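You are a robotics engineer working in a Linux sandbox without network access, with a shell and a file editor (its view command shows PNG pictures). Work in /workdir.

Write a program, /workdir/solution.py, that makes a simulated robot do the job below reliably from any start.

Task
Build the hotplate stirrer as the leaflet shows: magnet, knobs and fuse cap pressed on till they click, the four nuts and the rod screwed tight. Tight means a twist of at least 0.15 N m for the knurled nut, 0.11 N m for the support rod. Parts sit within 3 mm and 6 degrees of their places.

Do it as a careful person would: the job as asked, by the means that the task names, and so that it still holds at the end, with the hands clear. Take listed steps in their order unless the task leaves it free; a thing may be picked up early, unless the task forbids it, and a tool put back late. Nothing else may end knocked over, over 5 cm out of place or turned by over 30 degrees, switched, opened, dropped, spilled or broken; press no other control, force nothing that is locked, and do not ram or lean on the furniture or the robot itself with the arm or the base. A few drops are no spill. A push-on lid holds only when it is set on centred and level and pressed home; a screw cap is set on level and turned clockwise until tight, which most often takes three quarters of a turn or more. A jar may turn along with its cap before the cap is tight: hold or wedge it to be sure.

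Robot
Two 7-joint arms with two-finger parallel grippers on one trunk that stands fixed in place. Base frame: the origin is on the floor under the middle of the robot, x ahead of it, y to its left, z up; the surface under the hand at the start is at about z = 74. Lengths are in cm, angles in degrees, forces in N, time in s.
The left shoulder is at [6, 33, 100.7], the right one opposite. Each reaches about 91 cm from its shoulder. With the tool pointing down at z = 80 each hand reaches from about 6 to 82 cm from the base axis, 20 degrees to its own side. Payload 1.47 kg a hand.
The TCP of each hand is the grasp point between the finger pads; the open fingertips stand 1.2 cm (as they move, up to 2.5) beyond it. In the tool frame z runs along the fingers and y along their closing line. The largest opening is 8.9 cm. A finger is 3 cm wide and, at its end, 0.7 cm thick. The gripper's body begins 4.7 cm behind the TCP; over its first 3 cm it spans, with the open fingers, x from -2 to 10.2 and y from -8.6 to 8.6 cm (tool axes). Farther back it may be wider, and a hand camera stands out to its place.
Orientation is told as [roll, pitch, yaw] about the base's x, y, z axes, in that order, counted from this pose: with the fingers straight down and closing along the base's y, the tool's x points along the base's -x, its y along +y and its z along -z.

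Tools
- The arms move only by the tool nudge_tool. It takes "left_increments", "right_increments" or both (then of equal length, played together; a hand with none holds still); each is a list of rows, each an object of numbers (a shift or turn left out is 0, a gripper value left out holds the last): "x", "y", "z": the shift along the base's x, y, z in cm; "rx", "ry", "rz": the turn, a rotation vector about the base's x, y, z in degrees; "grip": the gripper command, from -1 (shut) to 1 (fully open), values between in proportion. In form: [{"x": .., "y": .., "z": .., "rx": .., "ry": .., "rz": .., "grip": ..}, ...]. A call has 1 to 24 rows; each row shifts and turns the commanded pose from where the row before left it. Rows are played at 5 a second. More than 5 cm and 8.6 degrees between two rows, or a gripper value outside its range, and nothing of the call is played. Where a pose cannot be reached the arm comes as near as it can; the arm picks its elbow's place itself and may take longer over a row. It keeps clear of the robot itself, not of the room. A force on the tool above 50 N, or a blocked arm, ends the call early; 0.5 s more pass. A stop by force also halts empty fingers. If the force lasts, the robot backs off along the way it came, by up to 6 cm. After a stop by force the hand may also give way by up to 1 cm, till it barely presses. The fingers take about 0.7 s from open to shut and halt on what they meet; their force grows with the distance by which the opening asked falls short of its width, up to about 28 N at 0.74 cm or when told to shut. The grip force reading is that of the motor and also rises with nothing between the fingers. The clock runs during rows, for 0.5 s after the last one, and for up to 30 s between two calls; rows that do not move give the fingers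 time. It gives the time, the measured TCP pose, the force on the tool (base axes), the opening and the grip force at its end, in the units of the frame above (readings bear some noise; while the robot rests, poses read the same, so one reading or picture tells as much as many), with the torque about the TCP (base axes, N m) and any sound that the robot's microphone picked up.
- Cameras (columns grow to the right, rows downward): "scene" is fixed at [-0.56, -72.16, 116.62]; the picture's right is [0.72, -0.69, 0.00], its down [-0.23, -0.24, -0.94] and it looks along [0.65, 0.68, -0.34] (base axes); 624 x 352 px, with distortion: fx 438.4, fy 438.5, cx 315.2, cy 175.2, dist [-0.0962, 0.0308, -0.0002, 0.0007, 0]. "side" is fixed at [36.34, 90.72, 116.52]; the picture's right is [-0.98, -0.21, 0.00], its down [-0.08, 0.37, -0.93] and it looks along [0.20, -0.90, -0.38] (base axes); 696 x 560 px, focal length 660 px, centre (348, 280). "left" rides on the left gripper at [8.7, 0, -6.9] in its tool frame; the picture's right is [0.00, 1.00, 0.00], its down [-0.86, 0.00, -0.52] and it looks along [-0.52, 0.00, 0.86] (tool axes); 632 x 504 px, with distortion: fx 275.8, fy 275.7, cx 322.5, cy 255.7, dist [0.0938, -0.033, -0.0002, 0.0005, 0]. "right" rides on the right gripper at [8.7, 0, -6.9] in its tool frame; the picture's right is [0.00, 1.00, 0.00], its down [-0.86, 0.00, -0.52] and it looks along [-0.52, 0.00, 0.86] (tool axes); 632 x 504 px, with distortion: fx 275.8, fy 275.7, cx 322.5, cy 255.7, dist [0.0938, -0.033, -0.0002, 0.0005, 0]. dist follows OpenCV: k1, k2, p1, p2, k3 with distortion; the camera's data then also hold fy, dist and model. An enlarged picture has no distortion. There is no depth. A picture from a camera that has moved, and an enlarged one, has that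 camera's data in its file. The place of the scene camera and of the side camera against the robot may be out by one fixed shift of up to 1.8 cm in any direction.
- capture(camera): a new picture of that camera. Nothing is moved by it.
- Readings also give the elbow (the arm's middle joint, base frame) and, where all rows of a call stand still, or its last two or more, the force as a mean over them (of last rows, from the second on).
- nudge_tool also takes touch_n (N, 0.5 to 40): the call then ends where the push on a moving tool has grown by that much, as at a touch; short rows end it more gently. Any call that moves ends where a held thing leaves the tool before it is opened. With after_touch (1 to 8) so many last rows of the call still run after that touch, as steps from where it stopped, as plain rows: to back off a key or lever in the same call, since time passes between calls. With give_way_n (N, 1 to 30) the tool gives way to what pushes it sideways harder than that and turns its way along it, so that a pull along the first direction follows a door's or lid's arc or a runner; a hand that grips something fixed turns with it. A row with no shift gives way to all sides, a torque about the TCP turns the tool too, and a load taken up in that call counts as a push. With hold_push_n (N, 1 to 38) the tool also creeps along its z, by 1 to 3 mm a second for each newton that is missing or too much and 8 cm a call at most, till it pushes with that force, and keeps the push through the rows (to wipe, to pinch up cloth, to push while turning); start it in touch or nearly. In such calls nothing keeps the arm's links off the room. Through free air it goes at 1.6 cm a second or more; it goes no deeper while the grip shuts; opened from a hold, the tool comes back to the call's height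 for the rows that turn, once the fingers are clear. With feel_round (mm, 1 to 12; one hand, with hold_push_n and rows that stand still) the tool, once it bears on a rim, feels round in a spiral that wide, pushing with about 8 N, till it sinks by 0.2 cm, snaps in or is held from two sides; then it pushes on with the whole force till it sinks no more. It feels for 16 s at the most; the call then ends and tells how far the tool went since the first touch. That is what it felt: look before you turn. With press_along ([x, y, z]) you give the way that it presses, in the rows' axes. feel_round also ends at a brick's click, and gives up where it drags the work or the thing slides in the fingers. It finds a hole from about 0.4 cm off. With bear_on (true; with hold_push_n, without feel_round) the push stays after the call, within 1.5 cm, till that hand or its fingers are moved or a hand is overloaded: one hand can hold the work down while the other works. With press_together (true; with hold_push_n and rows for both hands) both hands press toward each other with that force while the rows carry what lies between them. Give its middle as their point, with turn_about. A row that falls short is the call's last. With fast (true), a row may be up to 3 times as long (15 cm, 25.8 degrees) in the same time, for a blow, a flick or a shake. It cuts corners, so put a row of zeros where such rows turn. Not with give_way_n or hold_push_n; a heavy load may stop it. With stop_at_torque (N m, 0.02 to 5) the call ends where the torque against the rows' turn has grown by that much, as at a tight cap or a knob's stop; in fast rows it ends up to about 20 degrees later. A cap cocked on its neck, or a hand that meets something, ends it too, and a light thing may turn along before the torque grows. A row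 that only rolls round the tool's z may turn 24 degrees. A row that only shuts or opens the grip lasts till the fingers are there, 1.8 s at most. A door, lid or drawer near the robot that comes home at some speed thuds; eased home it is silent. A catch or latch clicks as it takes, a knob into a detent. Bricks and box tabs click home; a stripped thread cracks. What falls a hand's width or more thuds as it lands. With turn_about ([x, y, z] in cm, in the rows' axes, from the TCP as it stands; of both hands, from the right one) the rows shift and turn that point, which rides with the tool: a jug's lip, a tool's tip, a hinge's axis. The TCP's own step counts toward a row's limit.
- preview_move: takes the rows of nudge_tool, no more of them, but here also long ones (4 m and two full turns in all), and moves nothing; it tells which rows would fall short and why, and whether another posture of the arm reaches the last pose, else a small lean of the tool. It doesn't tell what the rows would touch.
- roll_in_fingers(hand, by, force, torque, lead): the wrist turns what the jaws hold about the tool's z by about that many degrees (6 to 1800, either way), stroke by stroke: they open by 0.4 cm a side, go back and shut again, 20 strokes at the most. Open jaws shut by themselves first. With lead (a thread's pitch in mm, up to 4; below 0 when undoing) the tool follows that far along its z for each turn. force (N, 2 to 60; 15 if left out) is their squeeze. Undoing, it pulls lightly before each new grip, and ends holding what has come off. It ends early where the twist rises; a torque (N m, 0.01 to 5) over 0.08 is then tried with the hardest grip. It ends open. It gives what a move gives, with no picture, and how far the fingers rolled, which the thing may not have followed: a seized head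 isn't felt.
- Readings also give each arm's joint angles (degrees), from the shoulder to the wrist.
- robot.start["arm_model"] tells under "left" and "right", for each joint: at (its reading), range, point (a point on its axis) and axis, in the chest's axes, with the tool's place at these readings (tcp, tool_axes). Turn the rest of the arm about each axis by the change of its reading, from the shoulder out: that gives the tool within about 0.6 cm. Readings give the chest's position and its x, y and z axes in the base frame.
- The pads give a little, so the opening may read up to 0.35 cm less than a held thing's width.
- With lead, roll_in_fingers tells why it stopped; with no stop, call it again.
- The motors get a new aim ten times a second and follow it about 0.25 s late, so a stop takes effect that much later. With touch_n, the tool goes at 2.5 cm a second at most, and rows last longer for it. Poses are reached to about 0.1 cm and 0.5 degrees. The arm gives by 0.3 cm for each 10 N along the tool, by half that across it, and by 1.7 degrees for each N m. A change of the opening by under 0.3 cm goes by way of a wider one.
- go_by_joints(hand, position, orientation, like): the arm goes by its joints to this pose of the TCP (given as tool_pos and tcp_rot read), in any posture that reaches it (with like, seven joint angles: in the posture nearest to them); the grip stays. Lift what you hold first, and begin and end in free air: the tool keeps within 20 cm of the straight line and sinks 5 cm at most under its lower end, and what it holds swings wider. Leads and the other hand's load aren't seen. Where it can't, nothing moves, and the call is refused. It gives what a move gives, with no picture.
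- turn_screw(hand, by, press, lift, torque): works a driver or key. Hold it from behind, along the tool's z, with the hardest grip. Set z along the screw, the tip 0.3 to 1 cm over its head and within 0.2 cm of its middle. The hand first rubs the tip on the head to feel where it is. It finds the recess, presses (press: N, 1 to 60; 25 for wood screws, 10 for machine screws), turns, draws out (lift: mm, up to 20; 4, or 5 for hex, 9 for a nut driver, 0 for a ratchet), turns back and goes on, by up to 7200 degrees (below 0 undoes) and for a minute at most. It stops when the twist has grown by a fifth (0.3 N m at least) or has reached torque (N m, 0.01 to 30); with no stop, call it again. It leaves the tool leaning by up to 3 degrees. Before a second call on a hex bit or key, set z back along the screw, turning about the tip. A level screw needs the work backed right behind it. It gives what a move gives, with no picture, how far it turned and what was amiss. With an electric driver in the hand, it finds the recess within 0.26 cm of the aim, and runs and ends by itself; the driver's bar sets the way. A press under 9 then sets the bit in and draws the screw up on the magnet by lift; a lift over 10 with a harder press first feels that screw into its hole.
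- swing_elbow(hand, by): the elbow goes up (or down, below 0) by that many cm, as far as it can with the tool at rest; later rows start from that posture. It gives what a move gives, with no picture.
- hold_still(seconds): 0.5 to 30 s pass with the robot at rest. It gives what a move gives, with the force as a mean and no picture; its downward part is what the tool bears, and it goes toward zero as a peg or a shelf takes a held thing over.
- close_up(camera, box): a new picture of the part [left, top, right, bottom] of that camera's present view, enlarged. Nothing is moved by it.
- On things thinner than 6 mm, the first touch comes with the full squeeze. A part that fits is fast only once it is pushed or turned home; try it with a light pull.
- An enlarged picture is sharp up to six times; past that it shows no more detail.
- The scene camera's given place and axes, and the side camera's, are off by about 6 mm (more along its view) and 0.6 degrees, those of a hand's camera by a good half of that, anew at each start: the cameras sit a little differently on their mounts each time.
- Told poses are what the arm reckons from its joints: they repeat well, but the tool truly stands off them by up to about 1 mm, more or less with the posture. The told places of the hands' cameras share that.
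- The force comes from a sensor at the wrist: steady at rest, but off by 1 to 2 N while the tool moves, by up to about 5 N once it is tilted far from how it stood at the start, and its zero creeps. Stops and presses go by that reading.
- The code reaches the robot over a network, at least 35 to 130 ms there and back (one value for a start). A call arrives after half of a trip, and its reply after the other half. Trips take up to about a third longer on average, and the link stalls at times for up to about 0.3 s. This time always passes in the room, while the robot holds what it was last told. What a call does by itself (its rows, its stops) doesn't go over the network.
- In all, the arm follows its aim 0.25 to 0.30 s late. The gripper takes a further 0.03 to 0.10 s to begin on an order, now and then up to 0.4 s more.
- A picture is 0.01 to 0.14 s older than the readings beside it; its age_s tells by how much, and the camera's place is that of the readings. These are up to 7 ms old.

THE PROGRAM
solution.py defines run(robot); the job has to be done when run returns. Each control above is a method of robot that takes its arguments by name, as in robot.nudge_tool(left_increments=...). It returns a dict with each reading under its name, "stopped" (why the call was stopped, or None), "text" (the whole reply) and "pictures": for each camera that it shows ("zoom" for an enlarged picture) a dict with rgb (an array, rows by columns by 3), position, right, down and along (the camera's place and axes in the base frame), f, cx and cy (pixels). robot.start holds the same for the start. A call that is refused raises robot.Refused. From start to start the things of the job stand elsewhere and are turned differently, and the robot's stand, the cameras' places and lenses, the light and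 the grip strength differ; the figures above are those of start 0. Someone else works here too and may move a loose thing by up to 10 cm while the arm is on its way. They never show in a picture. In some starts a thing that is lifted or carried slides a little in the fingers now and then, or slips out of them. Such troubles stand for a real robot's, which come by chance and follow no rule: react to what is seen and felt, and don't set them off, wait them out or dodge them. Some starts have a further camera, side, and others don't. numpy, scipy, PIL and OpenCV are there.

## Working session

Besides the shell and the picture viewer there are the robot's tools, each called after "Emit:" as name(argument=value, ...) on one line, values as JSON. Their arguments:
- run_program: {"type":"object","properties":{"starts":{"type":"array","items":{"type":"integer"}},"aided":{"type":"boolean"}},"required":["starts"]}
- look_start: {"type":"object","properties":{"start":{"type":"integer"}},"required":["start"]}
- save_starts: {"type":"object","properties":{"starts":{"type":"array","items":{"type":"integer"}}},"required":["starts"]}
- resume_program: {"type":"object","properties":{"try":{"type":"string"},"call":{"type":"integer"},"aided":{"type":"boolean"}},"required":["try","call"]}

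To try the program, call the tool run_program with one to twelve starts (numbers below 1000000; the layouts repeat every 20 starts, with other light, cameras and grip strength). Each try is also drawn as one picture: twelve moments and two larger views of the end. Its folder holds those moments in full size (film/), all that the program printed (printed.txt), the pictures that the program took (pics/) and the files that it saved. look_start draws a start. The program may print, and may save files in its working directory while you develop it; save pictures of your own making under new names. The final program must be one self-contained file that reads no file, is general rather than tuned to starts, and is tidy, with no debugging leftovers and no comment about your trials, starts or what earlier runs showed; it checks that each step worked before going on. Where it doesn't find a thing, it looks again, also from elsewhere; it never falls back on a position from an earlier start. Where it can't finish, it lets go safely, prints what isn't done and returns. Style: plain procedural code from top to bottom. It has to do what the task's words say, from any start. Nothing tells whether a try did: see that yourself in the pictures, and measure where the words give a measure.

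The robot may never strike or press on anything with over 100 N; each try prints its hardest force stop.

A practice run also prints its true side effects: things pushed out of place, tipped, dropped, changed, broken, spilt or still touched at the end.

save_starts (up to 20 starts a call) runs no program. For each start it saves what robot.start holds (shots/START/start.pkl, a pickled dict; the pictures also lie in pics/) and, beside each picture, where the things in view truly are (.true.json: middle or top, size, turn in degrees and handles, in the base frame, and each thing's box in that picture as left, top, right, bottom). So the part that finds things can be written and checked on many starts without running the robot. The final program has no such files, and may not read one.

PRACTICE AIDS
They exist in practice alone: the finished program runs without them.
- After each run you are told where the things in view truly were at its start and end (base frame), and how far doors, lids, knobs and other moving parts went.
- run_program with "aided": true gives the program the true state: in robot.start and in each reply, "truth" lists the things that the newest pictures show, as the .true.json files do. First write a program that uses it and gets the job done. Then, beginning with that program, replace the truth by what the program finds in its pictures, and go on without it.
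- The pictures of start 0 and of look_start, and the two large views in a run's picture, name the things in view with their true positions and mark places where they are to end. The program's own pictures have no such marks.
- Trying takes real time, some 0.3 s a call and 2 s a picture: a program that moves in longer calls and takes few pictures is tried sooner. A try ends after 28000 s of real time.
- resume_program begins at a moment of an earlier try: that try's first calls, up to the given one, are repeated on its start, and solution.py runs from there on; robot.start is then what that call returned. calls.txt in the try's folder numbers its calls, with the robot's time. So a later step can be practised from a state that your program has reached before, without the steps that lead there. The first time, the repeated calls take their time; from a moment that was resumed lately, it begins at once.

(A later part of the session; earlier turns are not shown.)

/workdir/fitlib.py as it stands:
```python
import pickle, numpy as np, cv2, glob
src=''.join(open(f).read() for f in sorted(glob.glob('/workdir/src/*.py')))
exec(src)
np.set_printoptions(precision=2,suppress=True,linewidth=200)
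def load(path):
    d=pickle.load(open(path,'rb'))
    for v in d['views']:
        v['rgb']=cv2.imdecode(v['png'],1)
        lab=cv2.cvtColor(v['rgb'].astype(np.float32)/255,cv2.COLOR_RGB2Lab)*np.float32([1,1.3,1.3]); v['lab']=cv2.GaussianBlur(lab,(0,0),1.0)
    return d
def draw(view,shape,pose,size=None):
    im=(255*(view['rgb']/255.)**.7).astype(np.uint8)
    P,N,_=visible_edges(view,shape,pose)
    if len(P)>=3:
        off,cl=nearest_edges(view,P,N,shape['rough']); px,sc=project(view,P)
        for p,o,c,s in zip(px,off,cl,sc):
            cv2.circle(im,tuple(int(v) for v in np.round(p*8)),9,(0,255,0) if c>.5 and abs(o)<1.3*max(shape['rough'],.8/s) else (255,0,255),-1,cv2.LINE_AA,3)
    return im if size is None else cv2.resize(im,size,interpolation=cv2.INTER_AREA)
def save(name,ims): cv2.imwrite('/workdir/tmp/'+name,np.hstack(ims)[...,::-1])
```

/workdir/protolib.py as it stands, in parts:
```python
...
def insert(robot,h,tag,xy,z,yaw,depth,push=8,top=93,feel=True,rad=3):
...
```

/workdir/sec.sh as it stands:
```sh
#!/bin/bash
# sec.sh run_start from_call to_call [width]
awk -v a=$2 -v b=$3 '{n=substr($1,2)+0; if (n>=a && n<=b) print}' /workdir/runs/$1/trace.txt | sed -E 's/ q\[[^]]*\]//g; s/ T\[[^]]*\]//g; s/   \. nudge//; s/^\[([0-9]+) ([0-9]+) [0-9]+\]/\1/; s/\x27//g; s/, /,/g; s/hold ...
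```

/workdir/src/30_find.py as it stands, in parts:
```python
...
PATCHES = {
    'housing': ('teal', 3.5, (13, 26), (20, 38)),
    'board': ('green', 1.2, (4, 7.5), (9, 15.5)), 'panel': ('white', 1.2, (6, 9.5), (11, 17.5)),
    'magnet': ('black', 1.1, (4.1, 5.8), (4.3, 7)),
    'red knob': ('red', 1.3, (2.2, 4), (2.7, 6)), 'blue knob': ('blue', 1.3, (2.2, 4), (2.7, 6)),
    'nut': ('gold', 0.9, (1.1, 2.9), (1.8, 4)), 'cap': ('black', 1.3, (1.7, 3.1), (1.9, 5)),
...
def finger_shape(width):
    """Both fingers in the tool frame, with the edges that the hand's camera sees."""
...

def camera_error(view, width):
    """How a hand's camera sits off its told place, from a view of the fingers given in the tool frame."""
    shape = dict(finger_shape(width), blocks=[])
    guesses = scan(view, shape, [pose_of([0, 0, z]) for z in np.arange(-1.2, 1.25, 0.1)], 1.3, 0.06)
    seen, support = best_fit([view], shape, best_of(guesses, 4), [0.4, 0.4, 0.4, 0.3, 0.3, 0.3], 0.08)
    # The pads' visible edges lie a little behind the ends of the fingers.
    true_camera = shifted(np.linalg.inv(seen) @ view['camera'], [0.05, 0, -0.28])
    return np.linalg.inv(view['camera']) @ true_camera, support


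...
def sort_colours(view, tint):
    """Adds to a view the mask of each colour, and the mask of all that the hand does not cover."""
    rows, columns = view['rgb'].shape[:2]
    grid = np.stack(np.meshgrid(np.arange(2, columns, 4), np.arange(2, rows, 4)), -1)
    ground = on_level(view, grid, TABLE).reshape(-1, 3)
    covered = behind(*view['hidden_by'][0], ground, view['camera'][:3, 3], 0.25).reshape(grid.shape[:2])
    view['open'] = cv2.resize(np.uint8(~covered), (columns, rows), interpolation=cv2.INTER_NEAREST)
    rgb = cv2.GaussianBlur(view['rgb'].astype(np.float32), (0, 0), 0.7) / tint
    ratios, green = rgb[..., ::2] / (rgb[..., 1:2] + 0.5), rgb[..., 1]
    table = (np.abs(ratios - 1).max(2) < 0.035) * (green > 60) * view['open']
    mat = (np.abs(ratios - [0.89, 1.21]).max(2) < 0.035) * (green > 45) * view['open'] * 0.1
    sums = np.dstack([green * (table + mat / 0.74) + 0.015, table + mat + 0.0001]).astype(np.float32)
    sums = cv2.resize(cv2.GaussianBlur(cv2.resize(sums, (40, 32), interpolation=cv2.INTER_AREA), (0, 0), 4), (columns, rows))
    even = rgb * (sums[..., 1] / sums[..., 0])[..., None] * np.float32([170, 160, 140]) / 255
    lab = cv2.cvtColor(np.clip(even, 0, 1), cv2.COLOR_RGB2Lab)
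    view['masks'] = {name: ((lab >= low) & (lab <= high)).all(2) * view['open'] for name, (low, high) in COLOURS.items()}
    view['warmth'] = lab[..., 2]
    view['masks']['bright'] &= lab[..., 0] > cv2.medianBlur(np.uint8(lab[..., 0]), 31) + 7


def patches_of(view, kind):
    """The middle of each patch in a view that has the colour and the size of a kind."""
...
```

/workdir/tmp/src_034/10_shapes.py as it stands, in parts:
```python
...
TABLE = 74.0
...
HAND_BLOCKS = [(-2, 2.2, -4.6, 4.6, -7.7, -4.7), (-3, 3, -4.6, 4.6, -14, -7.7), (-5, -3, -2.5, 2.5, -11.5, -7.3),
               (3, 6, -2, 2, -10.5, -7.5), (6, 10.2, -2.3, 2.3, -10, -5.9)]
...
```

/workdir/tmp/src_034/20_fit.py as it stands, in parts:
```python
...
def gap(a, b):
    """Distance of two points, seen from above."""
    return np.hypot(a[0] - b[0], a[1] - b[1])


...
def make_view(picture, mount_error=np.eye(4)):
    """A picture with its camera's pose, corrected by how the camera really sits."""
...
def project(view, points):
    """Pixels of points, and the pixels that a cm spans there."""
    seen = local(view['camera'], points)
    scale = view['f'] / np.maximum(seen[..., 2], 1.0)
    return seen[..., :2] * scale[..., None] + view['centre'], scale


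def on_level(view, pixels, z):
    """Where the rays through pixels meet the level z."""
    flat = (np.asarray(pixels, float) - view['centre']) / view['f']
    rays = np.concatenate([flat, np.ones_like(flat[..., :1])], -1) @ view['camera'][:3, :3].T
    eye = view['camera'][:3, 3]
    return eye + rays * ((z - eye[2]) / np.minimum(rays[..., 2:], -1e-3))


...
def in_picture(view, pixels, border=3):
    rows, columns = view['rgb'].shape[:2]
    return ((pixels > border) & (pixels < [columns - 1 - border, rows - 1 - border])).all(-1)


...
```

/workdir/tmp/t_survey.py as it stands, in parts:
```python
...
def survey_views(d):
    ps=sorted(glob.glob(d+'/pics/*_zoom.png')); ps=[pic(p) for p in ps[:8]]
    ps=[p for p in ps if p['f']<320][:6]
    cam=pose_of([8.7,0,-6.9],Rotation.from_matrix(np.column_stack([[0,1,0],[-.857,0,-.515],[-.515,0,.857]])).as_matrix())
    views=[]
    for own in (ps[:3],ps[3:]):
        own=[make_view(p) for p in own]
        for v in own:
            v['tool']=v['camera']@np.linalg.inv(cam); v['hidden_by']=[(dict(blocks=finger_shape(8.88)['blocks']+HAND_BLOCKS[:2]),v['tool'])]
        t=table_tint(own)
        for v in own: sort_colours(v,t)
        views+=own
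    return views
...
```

```bash
cd /workdir; cat > tmp/t_board.py <<'E'
import sys; sys.path.insert(0,'/workdir')
from fitlib import *
import json
run='runs/034_start1047'
job=pickle.load(open(run+'/job_147_board.pkl','rb'))
print(job.keys()); print(job['tint'])
def view_of(n,hand):
    d=json.load(open(f'{run}/pics/{n:03d}_zoom.json')); d['rgb']=cv2.imread(f'{run}/pics/{n:03d}_zoom.png')[...,::-1].copy()
    v=make_view(d,job['camera_error'][hand]); v['tool']=make_view(d)['camera']@np.linalg.inv(job['camera'][hand])
    v['hidden_by']=[(dict(blocks=finger_shape(8.88)['blocks']+HAND_BLOCKS[:2]),v['tool'])]
    return v
import os
ns=[int(f[:3]) for f in sorted(os.listdir(run+'/pics')) if f.endswith('zoom.png')]
ims=[]
for n in ns:
    v=view_of(n,'right')
    if v['f']>300 and v['rgb'].shape[1]<600: continue
    if v['camera'][1,3]>0 or v['camera'][2,3]<100: continue
    sort_colours(v,job['tint']['right'])
    p=np.array([67.1,-51,76.9]); px,sc=project(v,p)
    if not in_picture(v,px): continue
    print(n,v['f'],v['rgb'].shape,px,sc,patches_of(v,'board'))
    colour,height,narrow,wide=PATCHES['board']
    mask=cv2.morphologyEx(v['masks'][colour],cv2.MORPH_CLOSE,np.ones((3,3),np.uint8))
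    cv2.drawContours(mask, cv2.findContours(mask, cv2.RETR_EXTERNAL, cv2.CHAIN_APPROX_NONE)[0], -1, 1, -1)
    mask = cv2.morphologyEx(mask, cv2.MORPH_OPEN, np.ones((5, 5), np.uint8))
    for c in cv2.findContours(mask, cv2.RETR_EXTERNAL, cv2.CHAIN_APPROX_NONE)[0]:
        pts=on_level(v,c[:,0],TABLE+height)[:,:2].astype(np.float32); (x,y),(a,b),an=cv2.minAreaRect(pts)
        if gap((x,y),p)<10: print('   ',np.round([x,y,a,b,cv2.contourArea(pts)/(a*b+1e-9)],2))
    x,y=px.astype(int); R=80
    pad=lambda im: cv2.copyMakeBorder(im,R,R,R,R,0)[y:y+2*R,x:x+2*R]
    ims.append(np.vstack([cv2.resize(pad(v['rgb']),(240,240)),cv2.resize(pad(np.dstack([v['masks']['green']*255]*3)),(240,240))]))
save('v.png',ims[:8])
E
python3 tmp/t_board.py
```

```text
dict_keys(['read', 'things', 'hand', 'held', 'trying', 'clicked', 'housing_astray', 'setbacks', 'surveys', 'drags', 'failed', 'mistaken', 'tint', 'shoulder', 'lens', 'camera', 'camera_error', 'certainty', 'calibrated', 'chart'])
{'left': array([0.99, 1.  , 0.91], dtype=float32), 'right': array([1.06, 1.  , 0.86], dtype=float32)}
20 475.0 (504, 632, 3) [ 30.81 219.13] 9.906884507176489 []
    [ 65.5  -52.1    3.04   7.68   0.43]
    [ 63.92 -53.87   0.38   0.99   0.79]
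21 290.2 (504, 632, 3) [146.49 339.06] 6.052434083764163 []
    [ 64.69 -50.78   1.8    3.64   0.78]
    [ 64.67 -55.14   1.4    2.89   0.72]
24 290.2 (504, 632, 3) [116.34 240.39] 7.572071139957424 []
    [ 69.09 -50.57   1.06   0.64   0.8 ]
    [ 68.93 -53.66   3.2    0.81   0.79]
    [ 65.54 -54.63   2.8    2.67   0.58]
    [ 65.13 -51.24   1.98   3.65   0.63]
    [ 66.92 -46.96   5.57   4.51   0.66]
26 290.2 (504, 632, 3) [ 39.06 149.93] 9.37516766475061 []
    [ 69.12 -53.3    1.08   0.55   0.67]
    [ 68.9  -54.69   0.77   1.27   0.7 ]
    [ 65.35 -52.3    2.2    7.69   0.46]
    [ 66.85 -47.76   6.42   5.69   0.5 ]
47 290.2 (504, 632, 3) [347.04 310.9 ] 6.8773083403000035 []
    [ 66.24 -54.7    5.63   3.12   0.5 ]
    [ 64.99 -50.86   3.81   1.96   0.78]
    [ 66.98 -46.73   5.2    5.65   0.61]
52 290.2 (504, 632, 3) [ 48.22 340.02] 6.357618775484322 []
    [ 66.95 -46.94   4.19   5.62   0.61]
    [ 64.75 -51.02   1.71   3.35   0.64]
    [ 64.06 -54.51   0.7    1.51   0.78]
54 290.2 (504, 632, 3) [547.44 393.98] 6.978200476622533 []
    [ 68.88 -50.33   2.02  10.71   0.68]
136 370.3 (504, 632, 3) [ 45.34 481.08] 8.8158998337638 []
    [ 64.27 -54.47   0.54   1.13   0.82]
    [ 64.71 -51.05   1.41   3.63   0.56]
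    [ 65.57 -47.34   2.35   4.36   0.61]
187 290.2 (504, 632, 3) [165.75 356.83] 5.736177197116445 []
    [ 64.47 -55.1    1.33   2.77   0.78]
189 290.2 (504, 632, 3) [146.27 270.75] 7.09808546848246 []
    [ 65.48 -54.88   2.85   2.15   0.62]
    [ 65.11 -51.13   3.13   1.82   0.75]
    [ 66.88 -47.42   5.77   5.53   0.53]
191 290.2 (504, 632, 3) [ 92.27 188.67] 8.187847202221683 []
    [ 68.61 -54.62   0.52   1.06   0.74]
    [ 65.52 -52.32   7.11   3.15   0.48]
    [ 66.94 -47.28   5.76   5.66   0.55]
204 290.2 (504, 632, 3) [376.66 286.46] 7.310779113851586 []
    [ 66.62 -52.78   7.77   5.26   0.39]
    [ 67.02 -46.65   5.28   5.68   0.6 ]
209 290.2 (504, 632, 3) [ 94.8  347.95] 6.295188155015228 []
    [ 64.29 -54.64   0.59   1.48   0.82]
    [ 64.9  -51.12   1.72   3.24   0.61]
    [ 67.04 -47.05   5.75   4.06   0.59]
211 290.2 (504, 632, 3) [524.08 378.28] 7.033545486578739 []
    [ 66.26 -55.12   1.43   1.36   0.83]
    [ 68.84 -52.52   2.14   6.57   0.67]
224 290.2 (504, 632, 3) [108.02 312.22] 6.438102800437909 []
    [ 66.9  -46.85   4.81   5.6    0.65]
    [ 64.77 -51.02   1.79   3.67   0.75]
    [ 65.05 -55.12   1.39   3.39   0.71]
226 290.2 (504, 632, 3) [ 73.12 207.01] 8.068592535629056 []
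    [ 69.02 -53.09   5.15   1.     0.82]
    [ 65.71 -54.48   3.04   2.75   0.53]
    [ 67.03 -48.8    5.69   8.04   0.55]
242 290.2 (504, 632, 3) [331.51 335.95] 6.474491695058616 []
    [ 66.15 -54.66   5.44   2.84   0.48]
    [ 64.96 -50.83   3.81   2.04   0.76]
    [ 67.02 -46.66   5.1    5.67   0.62]
246 290.2 (504, 632, 3) [ 11.32 337.19] 6.3986892651076515 []
    [ 66.89 -47.18   4.29   5.57   0.61]
    [ 64.68 -50.86   1.69   3.52   0.69]
248 290.2 (504, 632, 3) [568.74 394.64] 6.921299423191337 []
    [ 67.25 -50.34   5.01  10.58   0.41]
```

View /workdir/tmp/v.png

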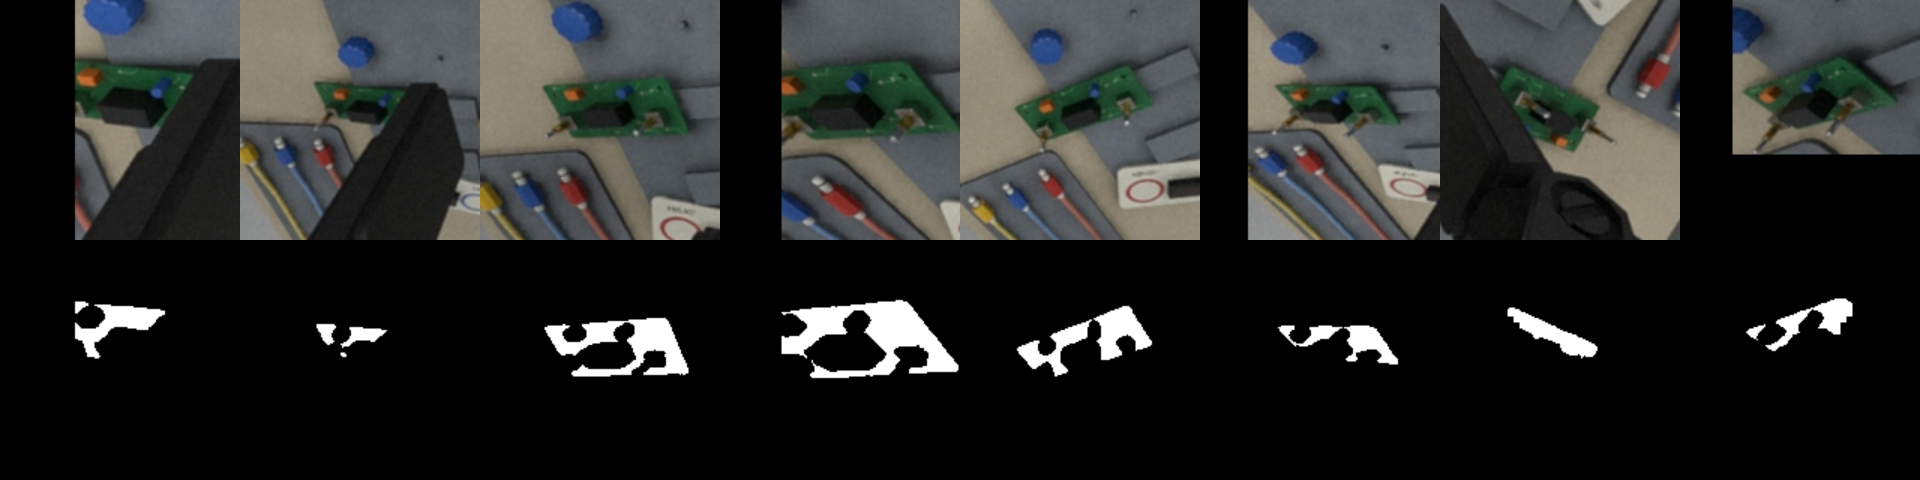

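```bash
cd /workdir; python3 - <<'E'
import glob,re,collections
C={'housing': 1, 'top': 1, 'shield': 1, 'heater': 1, 'rod': 1, 'fuse': 1, 'board': 1, 'panel': 1, 'magnet': 1,'motor': 1, 'red knob': 1, 'blue knob': 1, 'nut': 4, 'cap': 1, 'spacer': 4}
for d in sorted(glob.glob('runs/029_*')+glob.glob('runs/031_*')+glob.glob('runs/034_*')):
    L=[l for l in open(d+'/trace.txt') if '] survey' in l]
    out=[]
    for l in L:
        out.append(','.join(f'{k}' for k,n in C.items() if len(re.findall(' '+k+r'\(',l))<n) or '-')
    print(d,len(L),out[:6])
E
cat src/90_job.py
```

```text
runs/029_start1000 2 ['-', '-']
runs/029_start1002 3 ['cap', '-', 'shield,heater,fuse,board,panel,magnet,motor,red knob,blue knob,nut,cap,spacer']
runs/029_start1003 2 ['-', 'fuse,board,motor']
runs/029_start1004 2 ['-', 'shield,fuse,board,panel,magnet,motor,red knob,blue knob,cap,spacer']
runs/029_start1007 5 ['board', 'board', 'fuse,board', 'fuse,board', 'fuse']
runs/029_start1008 7 ['spacer', '-', 'fuse,board', 'fuse,board,panel,magnet,motor,red knob,blue knob,cap', 'shield,fuse,board,panel,magnet,motor,red knob,blue knob,cap', 'shield,fuse,board,panel,magnet,motor,red knob,blue knob,cap']
runs/029_start1009 1 ['-']
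runs/029_start1010 2 ['motor', '-']
runs/029_start1012 1 ['-']
runs/029_start1013 6 ['spacer', '-', 'top,shield,heater,fuse,board,panel,magnet,motor,red knob,blue knob,nut,cap,spacer', 'top,shield,heater,fuse,board,panel,magnet,motor,red knob,blue knob,nut,cap,spacer', 'top,shield,heater,fuse,board,panel,magnet,motor,red knob,blue knob,nut,cap,spacer', 'top,shield,heater,fuse,board,panel,magnet,motor,red knob,blue knob,nut,cap,spacer']
runs/029_start1017 2 ['motor', '-']
runs/029_start1019 2 ['-', 'shield,fuse,board,panel,magnet,motor,red knob,blue knob,cap,spacer']
runs/031_start1020 2 ['-', 'shield,heater,fuse,board,panel,magnet,motor,red knob,blue knob,nut,cap,spacer']
runs/031_start1021 1 ['-']
runs/031_start1023 1 ['-']
runs/031_start1025 1 ['-']
runs/031_start1026 2 ['-', 'shield,fuse,board,panel,magnet,motor,red knob,blue knob,cap,spacer']
runs/031_start1028 2 ['-', 'shield,heater,fuse,board,panel,magnet,motor,red knob,blue knob,nut,cap,spacer']
runs/031_start1031 2 ['-', 'fuse,board,motor']
runs/031_start1033 2 ['spacer', '-']
runs/031_start1034 2 ['-', 'shield,heater,fuse,board,panel,magnet,motor,red knob,blue knob,nut,cap,spacer']
runs/031_start1035 3 ['-', 'shield,fuse,board,panel,magnet,motor,red knob,blue knob,cap,spacer', 'shield,fuse,board,panel,magnet,motor,red knob,blue knob,cap,spacer']
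runs/031_start1036 1 ['-']
runs/031_start1038 5 ['-', 'top,shield,heater,rod,fuse,board,panel,magnet,motor,red knob,blue knob,nut,cap,spacer', 'top,shield,heater,rod,fuse,board,panel,magnet,motor,red knob,blue knob,nut,cap,spacer', 'top,shield,heater,rod,fuse,board,panel,magnet,motor,red knob,blue knob,nut,cap,spacer', 'top,shield,heater,rod,fuse,board,panel,magnet,motor,red knob,blue knob,nut,cap,spacer']
runs/034_start1042 2 ['cap', '-']
runs/034_start1044 3 ['-', 'shield,heater,fuse,board,panel,magnet,motor,red knob,blue knob,nut,cap,spacer', 'shield,heater,fuse,board,panel,magnet,motor,red knob,blue knob,nut,cap,spacer']
runs/034_start1047 6 ['board', 'board', 'fuse,board', 'fuse,board', 'fuse,board', 'fuse,board']
runs/034_start1048 3 ['-', 'fuse,board,motor', 'shield,fuse,board,panel,magnet,motor,red knob,blue knob,cap,spacer']
runs/034_start1049 3 ['motor', '-', 'shield,heater,fuse,board,panel,magnet,motor,red knob,blue knob,nut,cap,spacer']
runs/034_start1051 2 ['-', '-']
runs/034_start1053 6 ['spacer', '-', '-', '-', '-', '-']
runs/034_start1055 1 ['-']
runs/034_start1056 1 ['-']
runs/034_start1057 2 ['motor', '-']
runs/034_start1058 1 ['-']
runs/034_start1059 1 ['-']


# ---------------------------------------------------------------- the job

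# The steps in the leaflet's order. Each has a kind, the x, y and z of its foot in the housing once it is home,
# the z at which it first meets its seat, and the force with which it is pushed there.
STEPS = [('fuse', 11.31, -5, 5.8, 8.0, 4), ('board', -9.0, 0, 3.6, 4.5, 6), ('motor', SOCKET, 0, 1.4, 2.3, 8),
         ('cap', 11.31, -5, 7.5, 9.0, 16), ('panel', -8.9, 0, 5.8, 7.4, 5), ('magnet', SOCKET, 0, 4.6, 5.55, 12),
         ('red knob', -9.6, 4.62, 6.2, 7.4, 16), ('blue knob', -9.6, -4.62, 6.2, 7.4, 16),
         ('shield', SOCKET, 0, 5.8, 9.33, 4), *[('spacer', x, y, 5.95, 9.33, 4) for x, y in STUDS],
         ('heater', SOCKET, 0, 7.95, 9.33, 6), *[('nut', x, y, 8.3, 9.33, 4) for x, y in STUDS],
         ('top', SOCKET, 0, TOP_FOOT, 9.33, 4), ('rod', 11.31, 5, 5.8, 7.1, 4)]
CLICKING = ('cap', 'magnet', 'red knob', 'blue knob')


def new_job(robot):
    start = robot.start
    job = dict(robot=robot, read={}, things=[], hand='left', held=None, trying=None, clicked=False, housing_astray=True,
               setbacks=0, surveys=0, drags=0, failed=[], mistaken=[], tint={})
    note(job, start)
    job['shoulder'] = {hand: np.array(start['chest position']) + [6, 33 * side, 0] for hand, side in SIDE.items()}
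    job['lens'] = {hand: start['pictures'][hand] for hand in SIDE}
    job['camera'] = {hand: np.linalg.inv(tool_of(job, hand)) @ make_view(job['lens'][hand])['camera'] for hand in SIDE}
    job['camera_error'] = {hand: np.eye(4) for hand in SIDE}
    job['certainty'] = {hand: np.diag(1 / np.r_[0.07, 0.07, 0.05, np.radians([0.25] * 3)] ** 2) for hand in SIDE}
    job['calibrated'] = {hand: 0.0 for hand in SIDE}
    return job


def seat_of(job, step, z=None):
    return things_of(job, 'housing')[0]['pose'] @ pose_of([step[1], step[2], step[3] if z is None else z])


def squared_up(kind, pose, seat):
    """A seat's pose, turned as nearly like a thing's pose as the thing's symmetry allows."""
    own = heading(pose[:3, 0] + np.cross(pose[:3, 1], [0, 0, 1]))
    return flat_pose(*seat[:3, 3], own + (wrapped(heading(seat[:3, 0]) - own, SYMMETRY[kind]) if kind in SYMMETRY else 0))


def is_at(kind, pose, seat, above=0.25, aside=0.5):
    """Whether a thing stands square on a seat, or at most some way above and beside it."""
    turned = np.linalg.norm(turn_vector(squared_up(kind, pose, seat)[:3, :3] @ pose[:3, :3].T))
    return gap(pose[:3, 3], seat[:3, 3]) < aside and -0.4 < pose[2, 3] - seat[2, 3] < above and turned < 5


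def set_housing(job):
    """Drags the housing by its divider to where the arms reach all its seats. Tells whether it stands there."""
    housing = fetch(job, 'housing')
    place = housing_place(job)
    shut = any('seat' in panel for panel in things_of(job, 'panel'))
    if gap(place[:3, 3], housing['pose'][:3, 3]) < 0.9 + 0.5 * job['drags'] or job['drags'] > 4 or shut:
        # The other hand measures it too, which teaches that hand how its camera sits.
        pose = housing['pose']
        return inspect(job, housing, [OTHER[job['hand']]]) and off_by(pose, housing['pose']) < 2
    if any(len(things_of(job, kind)) < count for kind, count in COUNTS.items()):
        survey(job)
    for thing in in_the_way(job, place):
        if not inspect(job, thing):
            return False
        set_aside(job, thing, ['right'], [dict(housing, pose=place)])
    job['drags'] += 1
    move = plan(job, housing, grasps_of('housing', 35), [(0, place)])
    if move is None:
        raise RuntimeError('the housing cannot be taken')
    pick(job, housing, move)
    shift = place[:3, 3] - housing['pose'][:3, 3]
    shift_by(job, move['hand'], shift * (1 + 0.6 / np.linalg.norm(shift)), 0.6, touch_n=30)
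    let_go(job)
    return False


def put_in(job, step, put):
    """Brings the held thing over its seat, lowers it and pushes it as deep as it goes without turning."""
    kind, _, _, foot, rim, push = step
    held, hand = job['held'], job['hand']
    foot = THREADS[kind][0] if kind in THREADS else foot
    rise = max(rim, 5.0) + 1.2 - foot
    travel(job, hand, shifted(put, [0, 0, rise]))
    for trust in (0.2, 0, 0):
        check_hold(job)
        track_housing(job, hand, trust)
        seat = squared_up(kind, held['thing']['pose'], seat_of(job, step, foot))
        put = seat @ np.linalg.inv(held['pose'])
        settle(job, hand, shifted(put, [0, 0, rise]), held['pose'][:3, 3])
        if not move_to(job, hand, shifted(put, [0, 0, rim - foot + 0.5]), 0.4, touch_n=4):
            settle(job, hand, shifted(put, [0, 0, rim - foot + 0.5]), held['pose'][:3, 3])
            shift_by(job, hand, [0, 0, foot - rim - 0.75], 0.12, touch_n=2.5)
        margin = min(0.6 * (rim - foot), max(0.3, 0.2 * (rim - foot)))
        feel = dict(feel_round=3) if held['thing']['pose'][2, 3] > seat[2, 3] + margin else {}
        play(job, hand, [{}] * 5, hold_push_n=push, press_along=[0, 0, -1], **feel)
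        if held['thing']['pose'][2, 3] < seat[2, 3] + margin or (kind in CLICKING and job['clicked']):
            return
        shift_by(job, hand, [0, 0, seat[2, 3] + rise - held['thing']['pose'][2, 3]], 0.5, touch_n=9)
    raise RuntimeError(f'the {kind} does not go into its seat')


def press_home(job, step):
    """Presses on a thing with shut fingers till it clicks."""
    kind = step[0]
    top = seat_of(job, step, step[3] + BOUNDS[kind][5] + tip_reach(0))
    options = [(0, pose @ pose_of([0, 0, 0], DOWN)) for pose in like_poses('cap', top)]
    others = [thing for thing in job['things'] if thing['kind'] != kind]
    for hand in sorted(SIDE, key=lambda hand: hand != job['hand']):
        tool = best_tool(job, hand, options, 100, hand_points(0), others, 9)[1]
        if tool is not None:
            take_turn(job, hand)
            travel(job, hand, shifted(tool, [0, 0, 2]), 0)
            shift_by(job, hand, [0, 0, -2.3], 0.12, touch_n=3)
            for force in (15, 28):
                if not job['clicked']:
                    play(job, hand, [{}] * 6, hold_push_n=force)
            shift_by(job, hand, [0, 0, 4], 1.0)
            return
    raise RuntimeError(f'no hand reaches the {kind}')


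def seen_home(job, thing, step):
    """Whether a thing sits in its seat, as seen from where the hand is or else from two sides."""
    kind = thing['kind']
    seat = squared_up(kind, thing['pose'], seat_of(job, step))
    thing['pose'] = seat
    view = look(job, job['hand'], middle_of(kind, seat), RADIUS[kind] + 1.5, thing)
    pose, support = fit([view], SHAPES[kind], seat, [0.05, 0.05, 0.4, 1, 1, 1], 0.25)
    return (support > 0.5 and is_at(kind, pose, seat)) or (inspect(job, thing) and is_at(kind, thing['pose'], seat))


def build_in(job, step):
    """One go at a step. Tells whether the step is done."""
    kind = step[0]
    thing = fetch(job, kind)
    home, seat = seat_of(job, step), seat_of(job, step, THREADS[kind][0] if kind in THREADS else None)
    started = is_at(kind, thing['pose'], home, seat[2, 3] - home[2, 3] + 0.25)
    job['clicked'] = job['clicked'] and started
    if kind == 'top':
        carry_top(job, thing, seat)
    elif kind in THREADS or not started:
        grasps = grasps_of(kind, 0 if kind in (*CLICKING, *THREADS, 'shield', 'heater') else 35)
        move = plan(job, thing, grasps, [(0, pose) for pose in like_poses(kind, seat) if pose[2, 2] > 0])
        if move is None and kind in ON_MAT:
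            raise RuntimeError(f'no hand can bring the {kind} to its seat')
        if move is None or (move['cost'] > 6 and not thing.get('set_aside') and kind not in ON_MAT):
            # If it has been set aside before, it is the seat that may be out of reach.
            job['housing_astray'] = thing.get('set_aside', False)
            set_aside(job, thing, [hand for hand in SIDE if reach_over(job, hand, seat[:3, 3] + [0, 0, 5]) > 1.5] or SIDE)
            return False
        pick(job, thing, move)
        if not started:
            lift(job)
            put_in(job, step, move['put'])
        if kind in THREADS:
            screw_down(job, seat_of(job, step))
            thing['pose'][2, 3] = home[2, 3]
            tighten_nut(job) if kind == 'nut' else tighten_rod(job, thing)
        let_go(job)
    job['trying'] = None
    if kind == 'top':
        centre_top(job, thing)
    elif not seen_home(job, thing, step):
        raise RuntimeError(f'the {kind} is not in its seat')
    if kind in CLICKING and not job['clicked']:
        press_home(job, step)
    thing['seat'] = np.linalg.inv(things_of(job, 'housing')[0]['pose']) @ squared_up(kind, thing['pose'], seat_of(job, step))
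    job['clicked'] = False
    return True


def persevere(job, step):
    """Goes at a step, with the housing in place, till it is done or has failed too often."""
    failures = (RuntimeError, job['robot'].Refused)
    troubled = False
    for _ in range(16):
        try:
            if troubled:
                recover(job)
            troubled = False
            if job['housing_astray']:
                job['housing_astray'] = not set_housing(job)
            elif build_in(job, step):
                return
        except failures as trouble:
            print('setback:', trouble)
            troubled = True
    raise LookupError(f'the {step[0]} could not be built in')


def run(robot):
    job = new_job(robot)
    for done, step in enumerate(STEPS):
        try:
            persevere(job, step)
        except LookupError as trouble:
            print(f'Stopped: {trouble}. Not done:', ', '.join(step[0] for step in STEPS[done:]))
            break
    for hand in SIDE:
        try:
            if held_by(job, hand):
                recover(job)
            park(job, hand)
        except (RuntimeError, robot.Refused) as trouble:
            print(f'The {hand} hand is not clear:', trouble)
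```

```bash
cd /workdir; grep -v "\. nudge" runs/034_start1053/trace.txt | cut -c1-260 | sed -n 1,60p; ls runs/034_start1053/fits
```

```text
[0 0 0] set_housing
[1 4 4] ease right
[2 7 7]    . go_by 0 {'hand': 'right', 'position': [56.8, -56.7, 104.0], 'orientation': [0.0, 0.0, -55.0]} r [56.76, -56.64, 104.01] [-0.2, 0.0, -55.1] F[0.0, -0.1, -0.1] T[0.02, -0.01, 0.01] w8.87/0 q[-28, 16, 4, 84, -1, 80, -149]  
[18 27 117] survey plates mat(65,26) parts mat(65,-31) tray(93,52) tray(92,-58) leaflet(90,-8) housing(62,-3) top(74,18) shield(56,34) heater(72,35) rod(59,13) fuse(61,21) board(67,-38) panel(76,-38) magnet(60,-22) motor(82,2) red knob(74,-19) blue knob(51,-36
[22 58 162] inspect #1 housing [62.05 -2.32 78.45] yaw -176.4 tilt 0.0 support 0.57 moved [-0.38  0.22 -0.46] 
[22 58 164] housing_place [-6.  -1.5] cpu 0.7
[40 101 230] survey plates mat(65,26) parts mat(65,-31) tray(93,52) tray(92,-58) leaflet(90,-8) housing(62,-2) top(74,18) shield(56,34) heater(72,35) rod(59,13) fuse(61,21) board(67,-38) panel(76,-38) magnet(60,-22) motor(82,2) red knob(74,-19) blue knob(51,-3
[40 101 230] plan right cost 0.4 lean 0 drop 0.00 take [67.31 -1.94 79.81] w113 put [61.31 -3.44 79.81] w114 cpu 0.0
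[40 101 230] pick housing
[50 118 255] let_go
[52 121 260] set_housing
[56 126 271] inspect #2 housing [56.17 -4.04 78.58] yaw -177.3 tilt 0.0 support 0.82 moved [ 0.03  0.07 -0.11] 
[56 126 272] housing_place [0. 0.] cpu 0.2
[62 143 299] inspect #3 housing [56.19 -3.96 79.06] yaw -176.9 tilt 0.0 support 0.64 moved [0.01 0.08 0.41] 
[62 143 299] build_in ('fuse', 11.31, -5, 5.8, 8.0, 4)
[68 156 314] inspect #4 fuse [60.8  21.04 76.81] yaw 0.0 tilt 0.0 support 0.87 moved [-0.23 -0.08  0.63] 
[68 156 314] plan left cost 0.0 lean 0 drop 0.00 take [60.8  21.04 79.46] w47 put [44.61  0.4  84.66] w46 cpu 0.0
[68 156 314] pick fuse
[71 162 322] lift
[72 164 326] put_in ('fuse', 11.31, -5, 5.8, 8.0, 4)
[75 170 338] check_hold #5 fuse [44.57  0.43 84.68] yaw 5.8 tilt 0.1 support 0.44 moved [-0.04 -0.01 -0.01] 
[75 170 338] check_hold #6 fuse [44.58  0.42 85.1 ] yaw 5.8 tilt 3.1 support 1.00 moved [-0.11 -0.01  0.38] 
[75 170 338] check_hold #7 fuse [44.61  0.44 83.65] yaw 5.8 tilt 15.2 support 0.62 moved [-0.01  0.   -0.08] 
[75 170 338] check_hold #8 fuse [44.67  0.43 85.07] yaw 5.8 tilt 0.5 support 1.00 moved [-0.17 -0.02  0.38] 
[76 170 339] track_housing #9 housing [56.33 -4.05 78.65] yaw -177.3 tilt 0.0 support 0.45 moved [ 0.17 -0.04  0.  ] 
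[76 170 340]    other [56.61 -4.48 78.65] yaw -177.3 tilt 0.0 support 0.53
[85 189 374] let_go
[88 191 380] seen_home #10 fuse [45.07 -0.08 81.49] yaw 5.9 tilt 0.7 support 0.35 moved [-0.   -0.06  0.12] 
[92 196 387] inspect #11 fuse [44.6   0.29 81.65] yaw -0.0 tilt 0.0 support 0.62 moved [-0.47  0.3   0.28] 
[92 196 387] TROUBLE in build_in RuntimeError('the fuse is not in its seat')
[92 196 387] recover
[92 196 387] let_go
[94 198 390] build_in ('fuse', 11.31, -5, 5.8, 8.0, 4)
[98 202 397] inspect #12 fuse [43.79 -0.44 82.63] yaw 0.0 tilt 0.0 support 0.36 moved [-0.81 -0.73  0.98] 
[98 202 398] forget fuse
[111 221 426] survey plates mat(65,26) parts mat(65,-31) tray(93,52) tray(92,-58) leaflet(90,-8) housing(57,-4) top(74,18) shield(56,34) heater(72,35) rod(59,13) board(67,-38) panel(76,-38) magnet(60,-22) motor(82,2) red knob(74,-19) blue knob(51,-36) nut(55,-
[117 235 444] inspect #13 fuse [60.75 21.03 75.28] yaw 0.0 tilt 0.0 support 0.39 moved [-0.28 -0.09 -0.9 ] 
[117 235 444] forget fuse
[134 270 494] survey plates mat(65,26) parts mat(65,-31) tray(93,52) tray(92,-58) leaflet(90,-8) housing(57,-4) top(74,18) shield(56,34) heater(72,35) rod(59,13) board(67,-38) panel(76,-38) magnet(60,-22) motor(82,2) red knob(74,-19) blue knob(51,-36) nut(55,-
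[140 285 516] inspect #14 fuse [60.96 21.93 74.61] yaw 0.0 tilt 0.0 support 0.18 moved [-0.07  0.81 -1.57] 
[140 285 516] forget fuse
[155 312 562] survey plates mat(65,26) parts mat(65,-31) tray(93,52) tray(92,-58) leaflet(90,-8) housing(57,-4) top(74,18) shield(56,34) heater(72,35) rod(59,13) board(67,-38) panel(76,-38) magnet(60,-22) motor(82,2) red knob(74,-19) blue knob(51,-36) nut(55,-
[161 327 581] inspect #15 fuse [61.43 21.4  74.27] yaw -0.0 tilt 0.0 support 0.24 moved [ 0.41  0.28 -1.91] 
[161 327 581] forget fuse
[164 334 591] ease left
[166 338 596]    . go_by 0 {'hand': 'left', 'position': [61.9, 35.7, 105.2], 'orientation': [0.0, 0.0, 17.8]} l [61.95, 35.77, 105.14] [-0.1, 0.0, 17.8] F[-0.2, 0.2, 0.0] T[-0.03, -0.01, -0.01] w8.87/0 q[-8, 17, 6, 82, -2, 81, -164]  
[181 368 643] survey plates mat(65,26) parts mat(65,-31) tray(93,52) tray(92,-58) leaflet(90,-8) housing(57,-4) top(74,18) shield(56,34) heater(72,35) rod(59,13) board(67,-38) panel(76,-38) magnet(60,-22) motor(82,2) red knob(74,-19) blue knob(51,-36) nut(55,-
[187 382 659] inspect #16 fuse [59.78 21.85 72.85] yaw -0.0 tilt 0.0 support 0.27 moved [-1.25  0.73 -3.32] 
[187 382 659] forget fuse
[187 382 659] TROUBLE in build_in LookupError('no fuse was found')
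001.pkl
001_inspect_housing.jpg
002.pkl
002_inspect_housing.jpg
003.pkl
003_inspect_housing.jpg
004.pkl
004_inspect_fuse.jpg
005.pkl
005_check_hold_fuse.jpg
006.pkl
006_check_hold_fuse.jpg
007.pkl
007_check_hold_fuse.jpg
008.pkl
008_check_hold_fuse.jpg
009.pkl
009_track_housing_housing.jpg
010.pkl
010_seen_home_fuse.jpg
011.pkl
011_inspect_fuse.jpg
012.pkl
012_inspect_fuse.jpg
013.pkl
013_inspect_fuse.jpg
014.pkl
014_inspect_fuse.jpg
015.pkl
015_inspect_fuse.jpg
016.pkl
016_inspect_fuse.jpg
```

```bash
cd /workdir; python3 - <<'E'
from PIL import Image
import glob
fs=['001_inspect_housing','002_inspect_housing','003_inspect_housing','009_track_housing_housing','010_seen_home_fuse','011_inspect_fuse','012_inspect_fuse']
ims=[Image.open(f'runs/034_start1053/fits/{f}.jpg').convert('RGB') for f in fs]
print([i.size for i in ims])
W=Image.new('RGB',(1900,1520))
W.paste(ims[1],(0,0)); W.paste(ims[2],(0,505)); W.paste(ims[3],(1266,0)); W.paste(ims[4],(1266,505)); W.paste(ims[5].resize((950,379)),(0,1010)); W.paste(ims[6].resize((950,379)),(950,1010))
W.crop((0,0,1900,1390)).save('tmp/v.png')
E
./sec.sh 034_start1053 72 92 200; grep -i -A40 "truly" runs/034_start1053/*.txt | head -5
```

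```text
[(948, 378), (948, 378), (948, 378), (474, 378), (474, 378), (948, 378), (948, 378)]
72  5 {touch_n: 9} l [60.76,21.03,81.46] [0.0,-0.2,34.7] F[-0.3,0.1,0.4] w0.65/22  
72 put_in (fuse,11.31,-5,5.8,8.0,4)
73  17  l [44.66,0.37,100.56] [0.0,0.0,6.3] F[-0.4,0.0,0.1] w0.65/22  
74  6  l [44.6,0.44,87.97] [-0.1,-0.1,5.8] F[-0.5,0.3,0.4] w0.65/22  
75 check_hold #5 fuse [44.57  0.43 84.68] yaw 5.8 tilt 0.1 support 0.44 moved [-0.04 -0.01 -0.01] 
75 check_hold #6 fuse [44.58  0.42 85.1 ] yaw 5.8 tilt 3.1 support 1.00 moved [-0.11 -0.01  0.38] 
75 check_hold #7 fuse [44.61  0.44 83.65] yaw 5.8 tilt 15.2 support 0.62 moved [-0.01  0.   -0.08] 
75 check_hold #8 fuse [44.67  0.43 85.07] yaw 5.8 tilt 0.5 support 1.00 moved [-0.17 -0.02  0.38] 
76 track_housing #9 housing [56.33 -4.05 78.65] yaw -177.3 tilt 0.0 support 0.45 moved [ 0.17 -0.04  0.  ] 
76    other [56.61 -4.48 78.65] yaw -177.3 tilt 0.0 support 0.53
77  1  l [44.99,-0.0,87.73] [0.2,-3.1,5.8] F[-0.5,0.2,0.0] w0.65/22  
78  1  l [44.82,-0.05,87.59] [-0.3,-3.3,5.9] F[-0.5,0.6,0.1] w0.65/23  
79  1  l [45.05,0.01,87.65] [0.2,-3.0,5.9] F[0.0,0.0,0.1] w0.65/22  
80  2 {touch_n: 4} l [44.92,-0.08,86.97] [0.1,-3.5,5.9] F[-0.2,-0.1,0.1] w0.65/22  
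81  1  l [44.9,0.06,86.96] [-0.3,-2.9,5.9] F[0.1,0.2,0.1] w0.65/22  
82  1  l [45.0,-0.11,87.01] [0.2,-3.0,5.3] F[-0.1,0.0,0.1] w0.65/23  
83  1  l [44.94,0.03,86.85] [0.0,-3.5,5.9] F[-0.3,-0.3,0.5] w0.65/22  
84  24 {touch_n: 2.5} l [44.93,0.03,86.85] [0.1,-3.5,5.9] F[-0.4,0.3,0.6] w0.65/23 STOP 3 (left hand): the force on the tool changed by as much as was asked; the c 
85  5 {HP: 4,feel_round: 3} l [44.57,0.33,84.61] [0.0,-3.0,5.9] F[-0.6,0.35,3.11] w0.59/22 STOP 5 (left hand): it sank and bears again,or is held from two sides; the comm [the left tool went since the
85 let_go
86  1  l [44.57,0.33,84.6] [0.0,-3.0,5.9] F[-0.17,0.21,0.2] w1.28/0  
87  5  l [44.34,0.3,88.61] [0.0,-3.0,5.9] F[-0.2,0.0,-0.2] w1.28/0  
88 seen_home #10 fuse [45.07 -0.08 81.49] yaw 5.9 tilt 0.7 support 0.35 moved [-0.   -0.06  0.12] 
89  3  l [45.09,-0.02,92.39] [-0.2,0.1,9.5] F[-0.1,0.1,0.0] w1.28/0  
91  10  l [45.14,0.01,92.35] [0.4,0.0,70.0] F[-0.4,0.4,0.1] w1.28/0  
92 inspect #11 fuse [44.6   0.29 81.65] yaw -0.0 tilt 0.0 support 0.62 moved [-0.47  0.3   0.28] 
92 TROUBLE in build_in RuntimeError(the fuse is not in its seat)
92 recover
92 let_go
```

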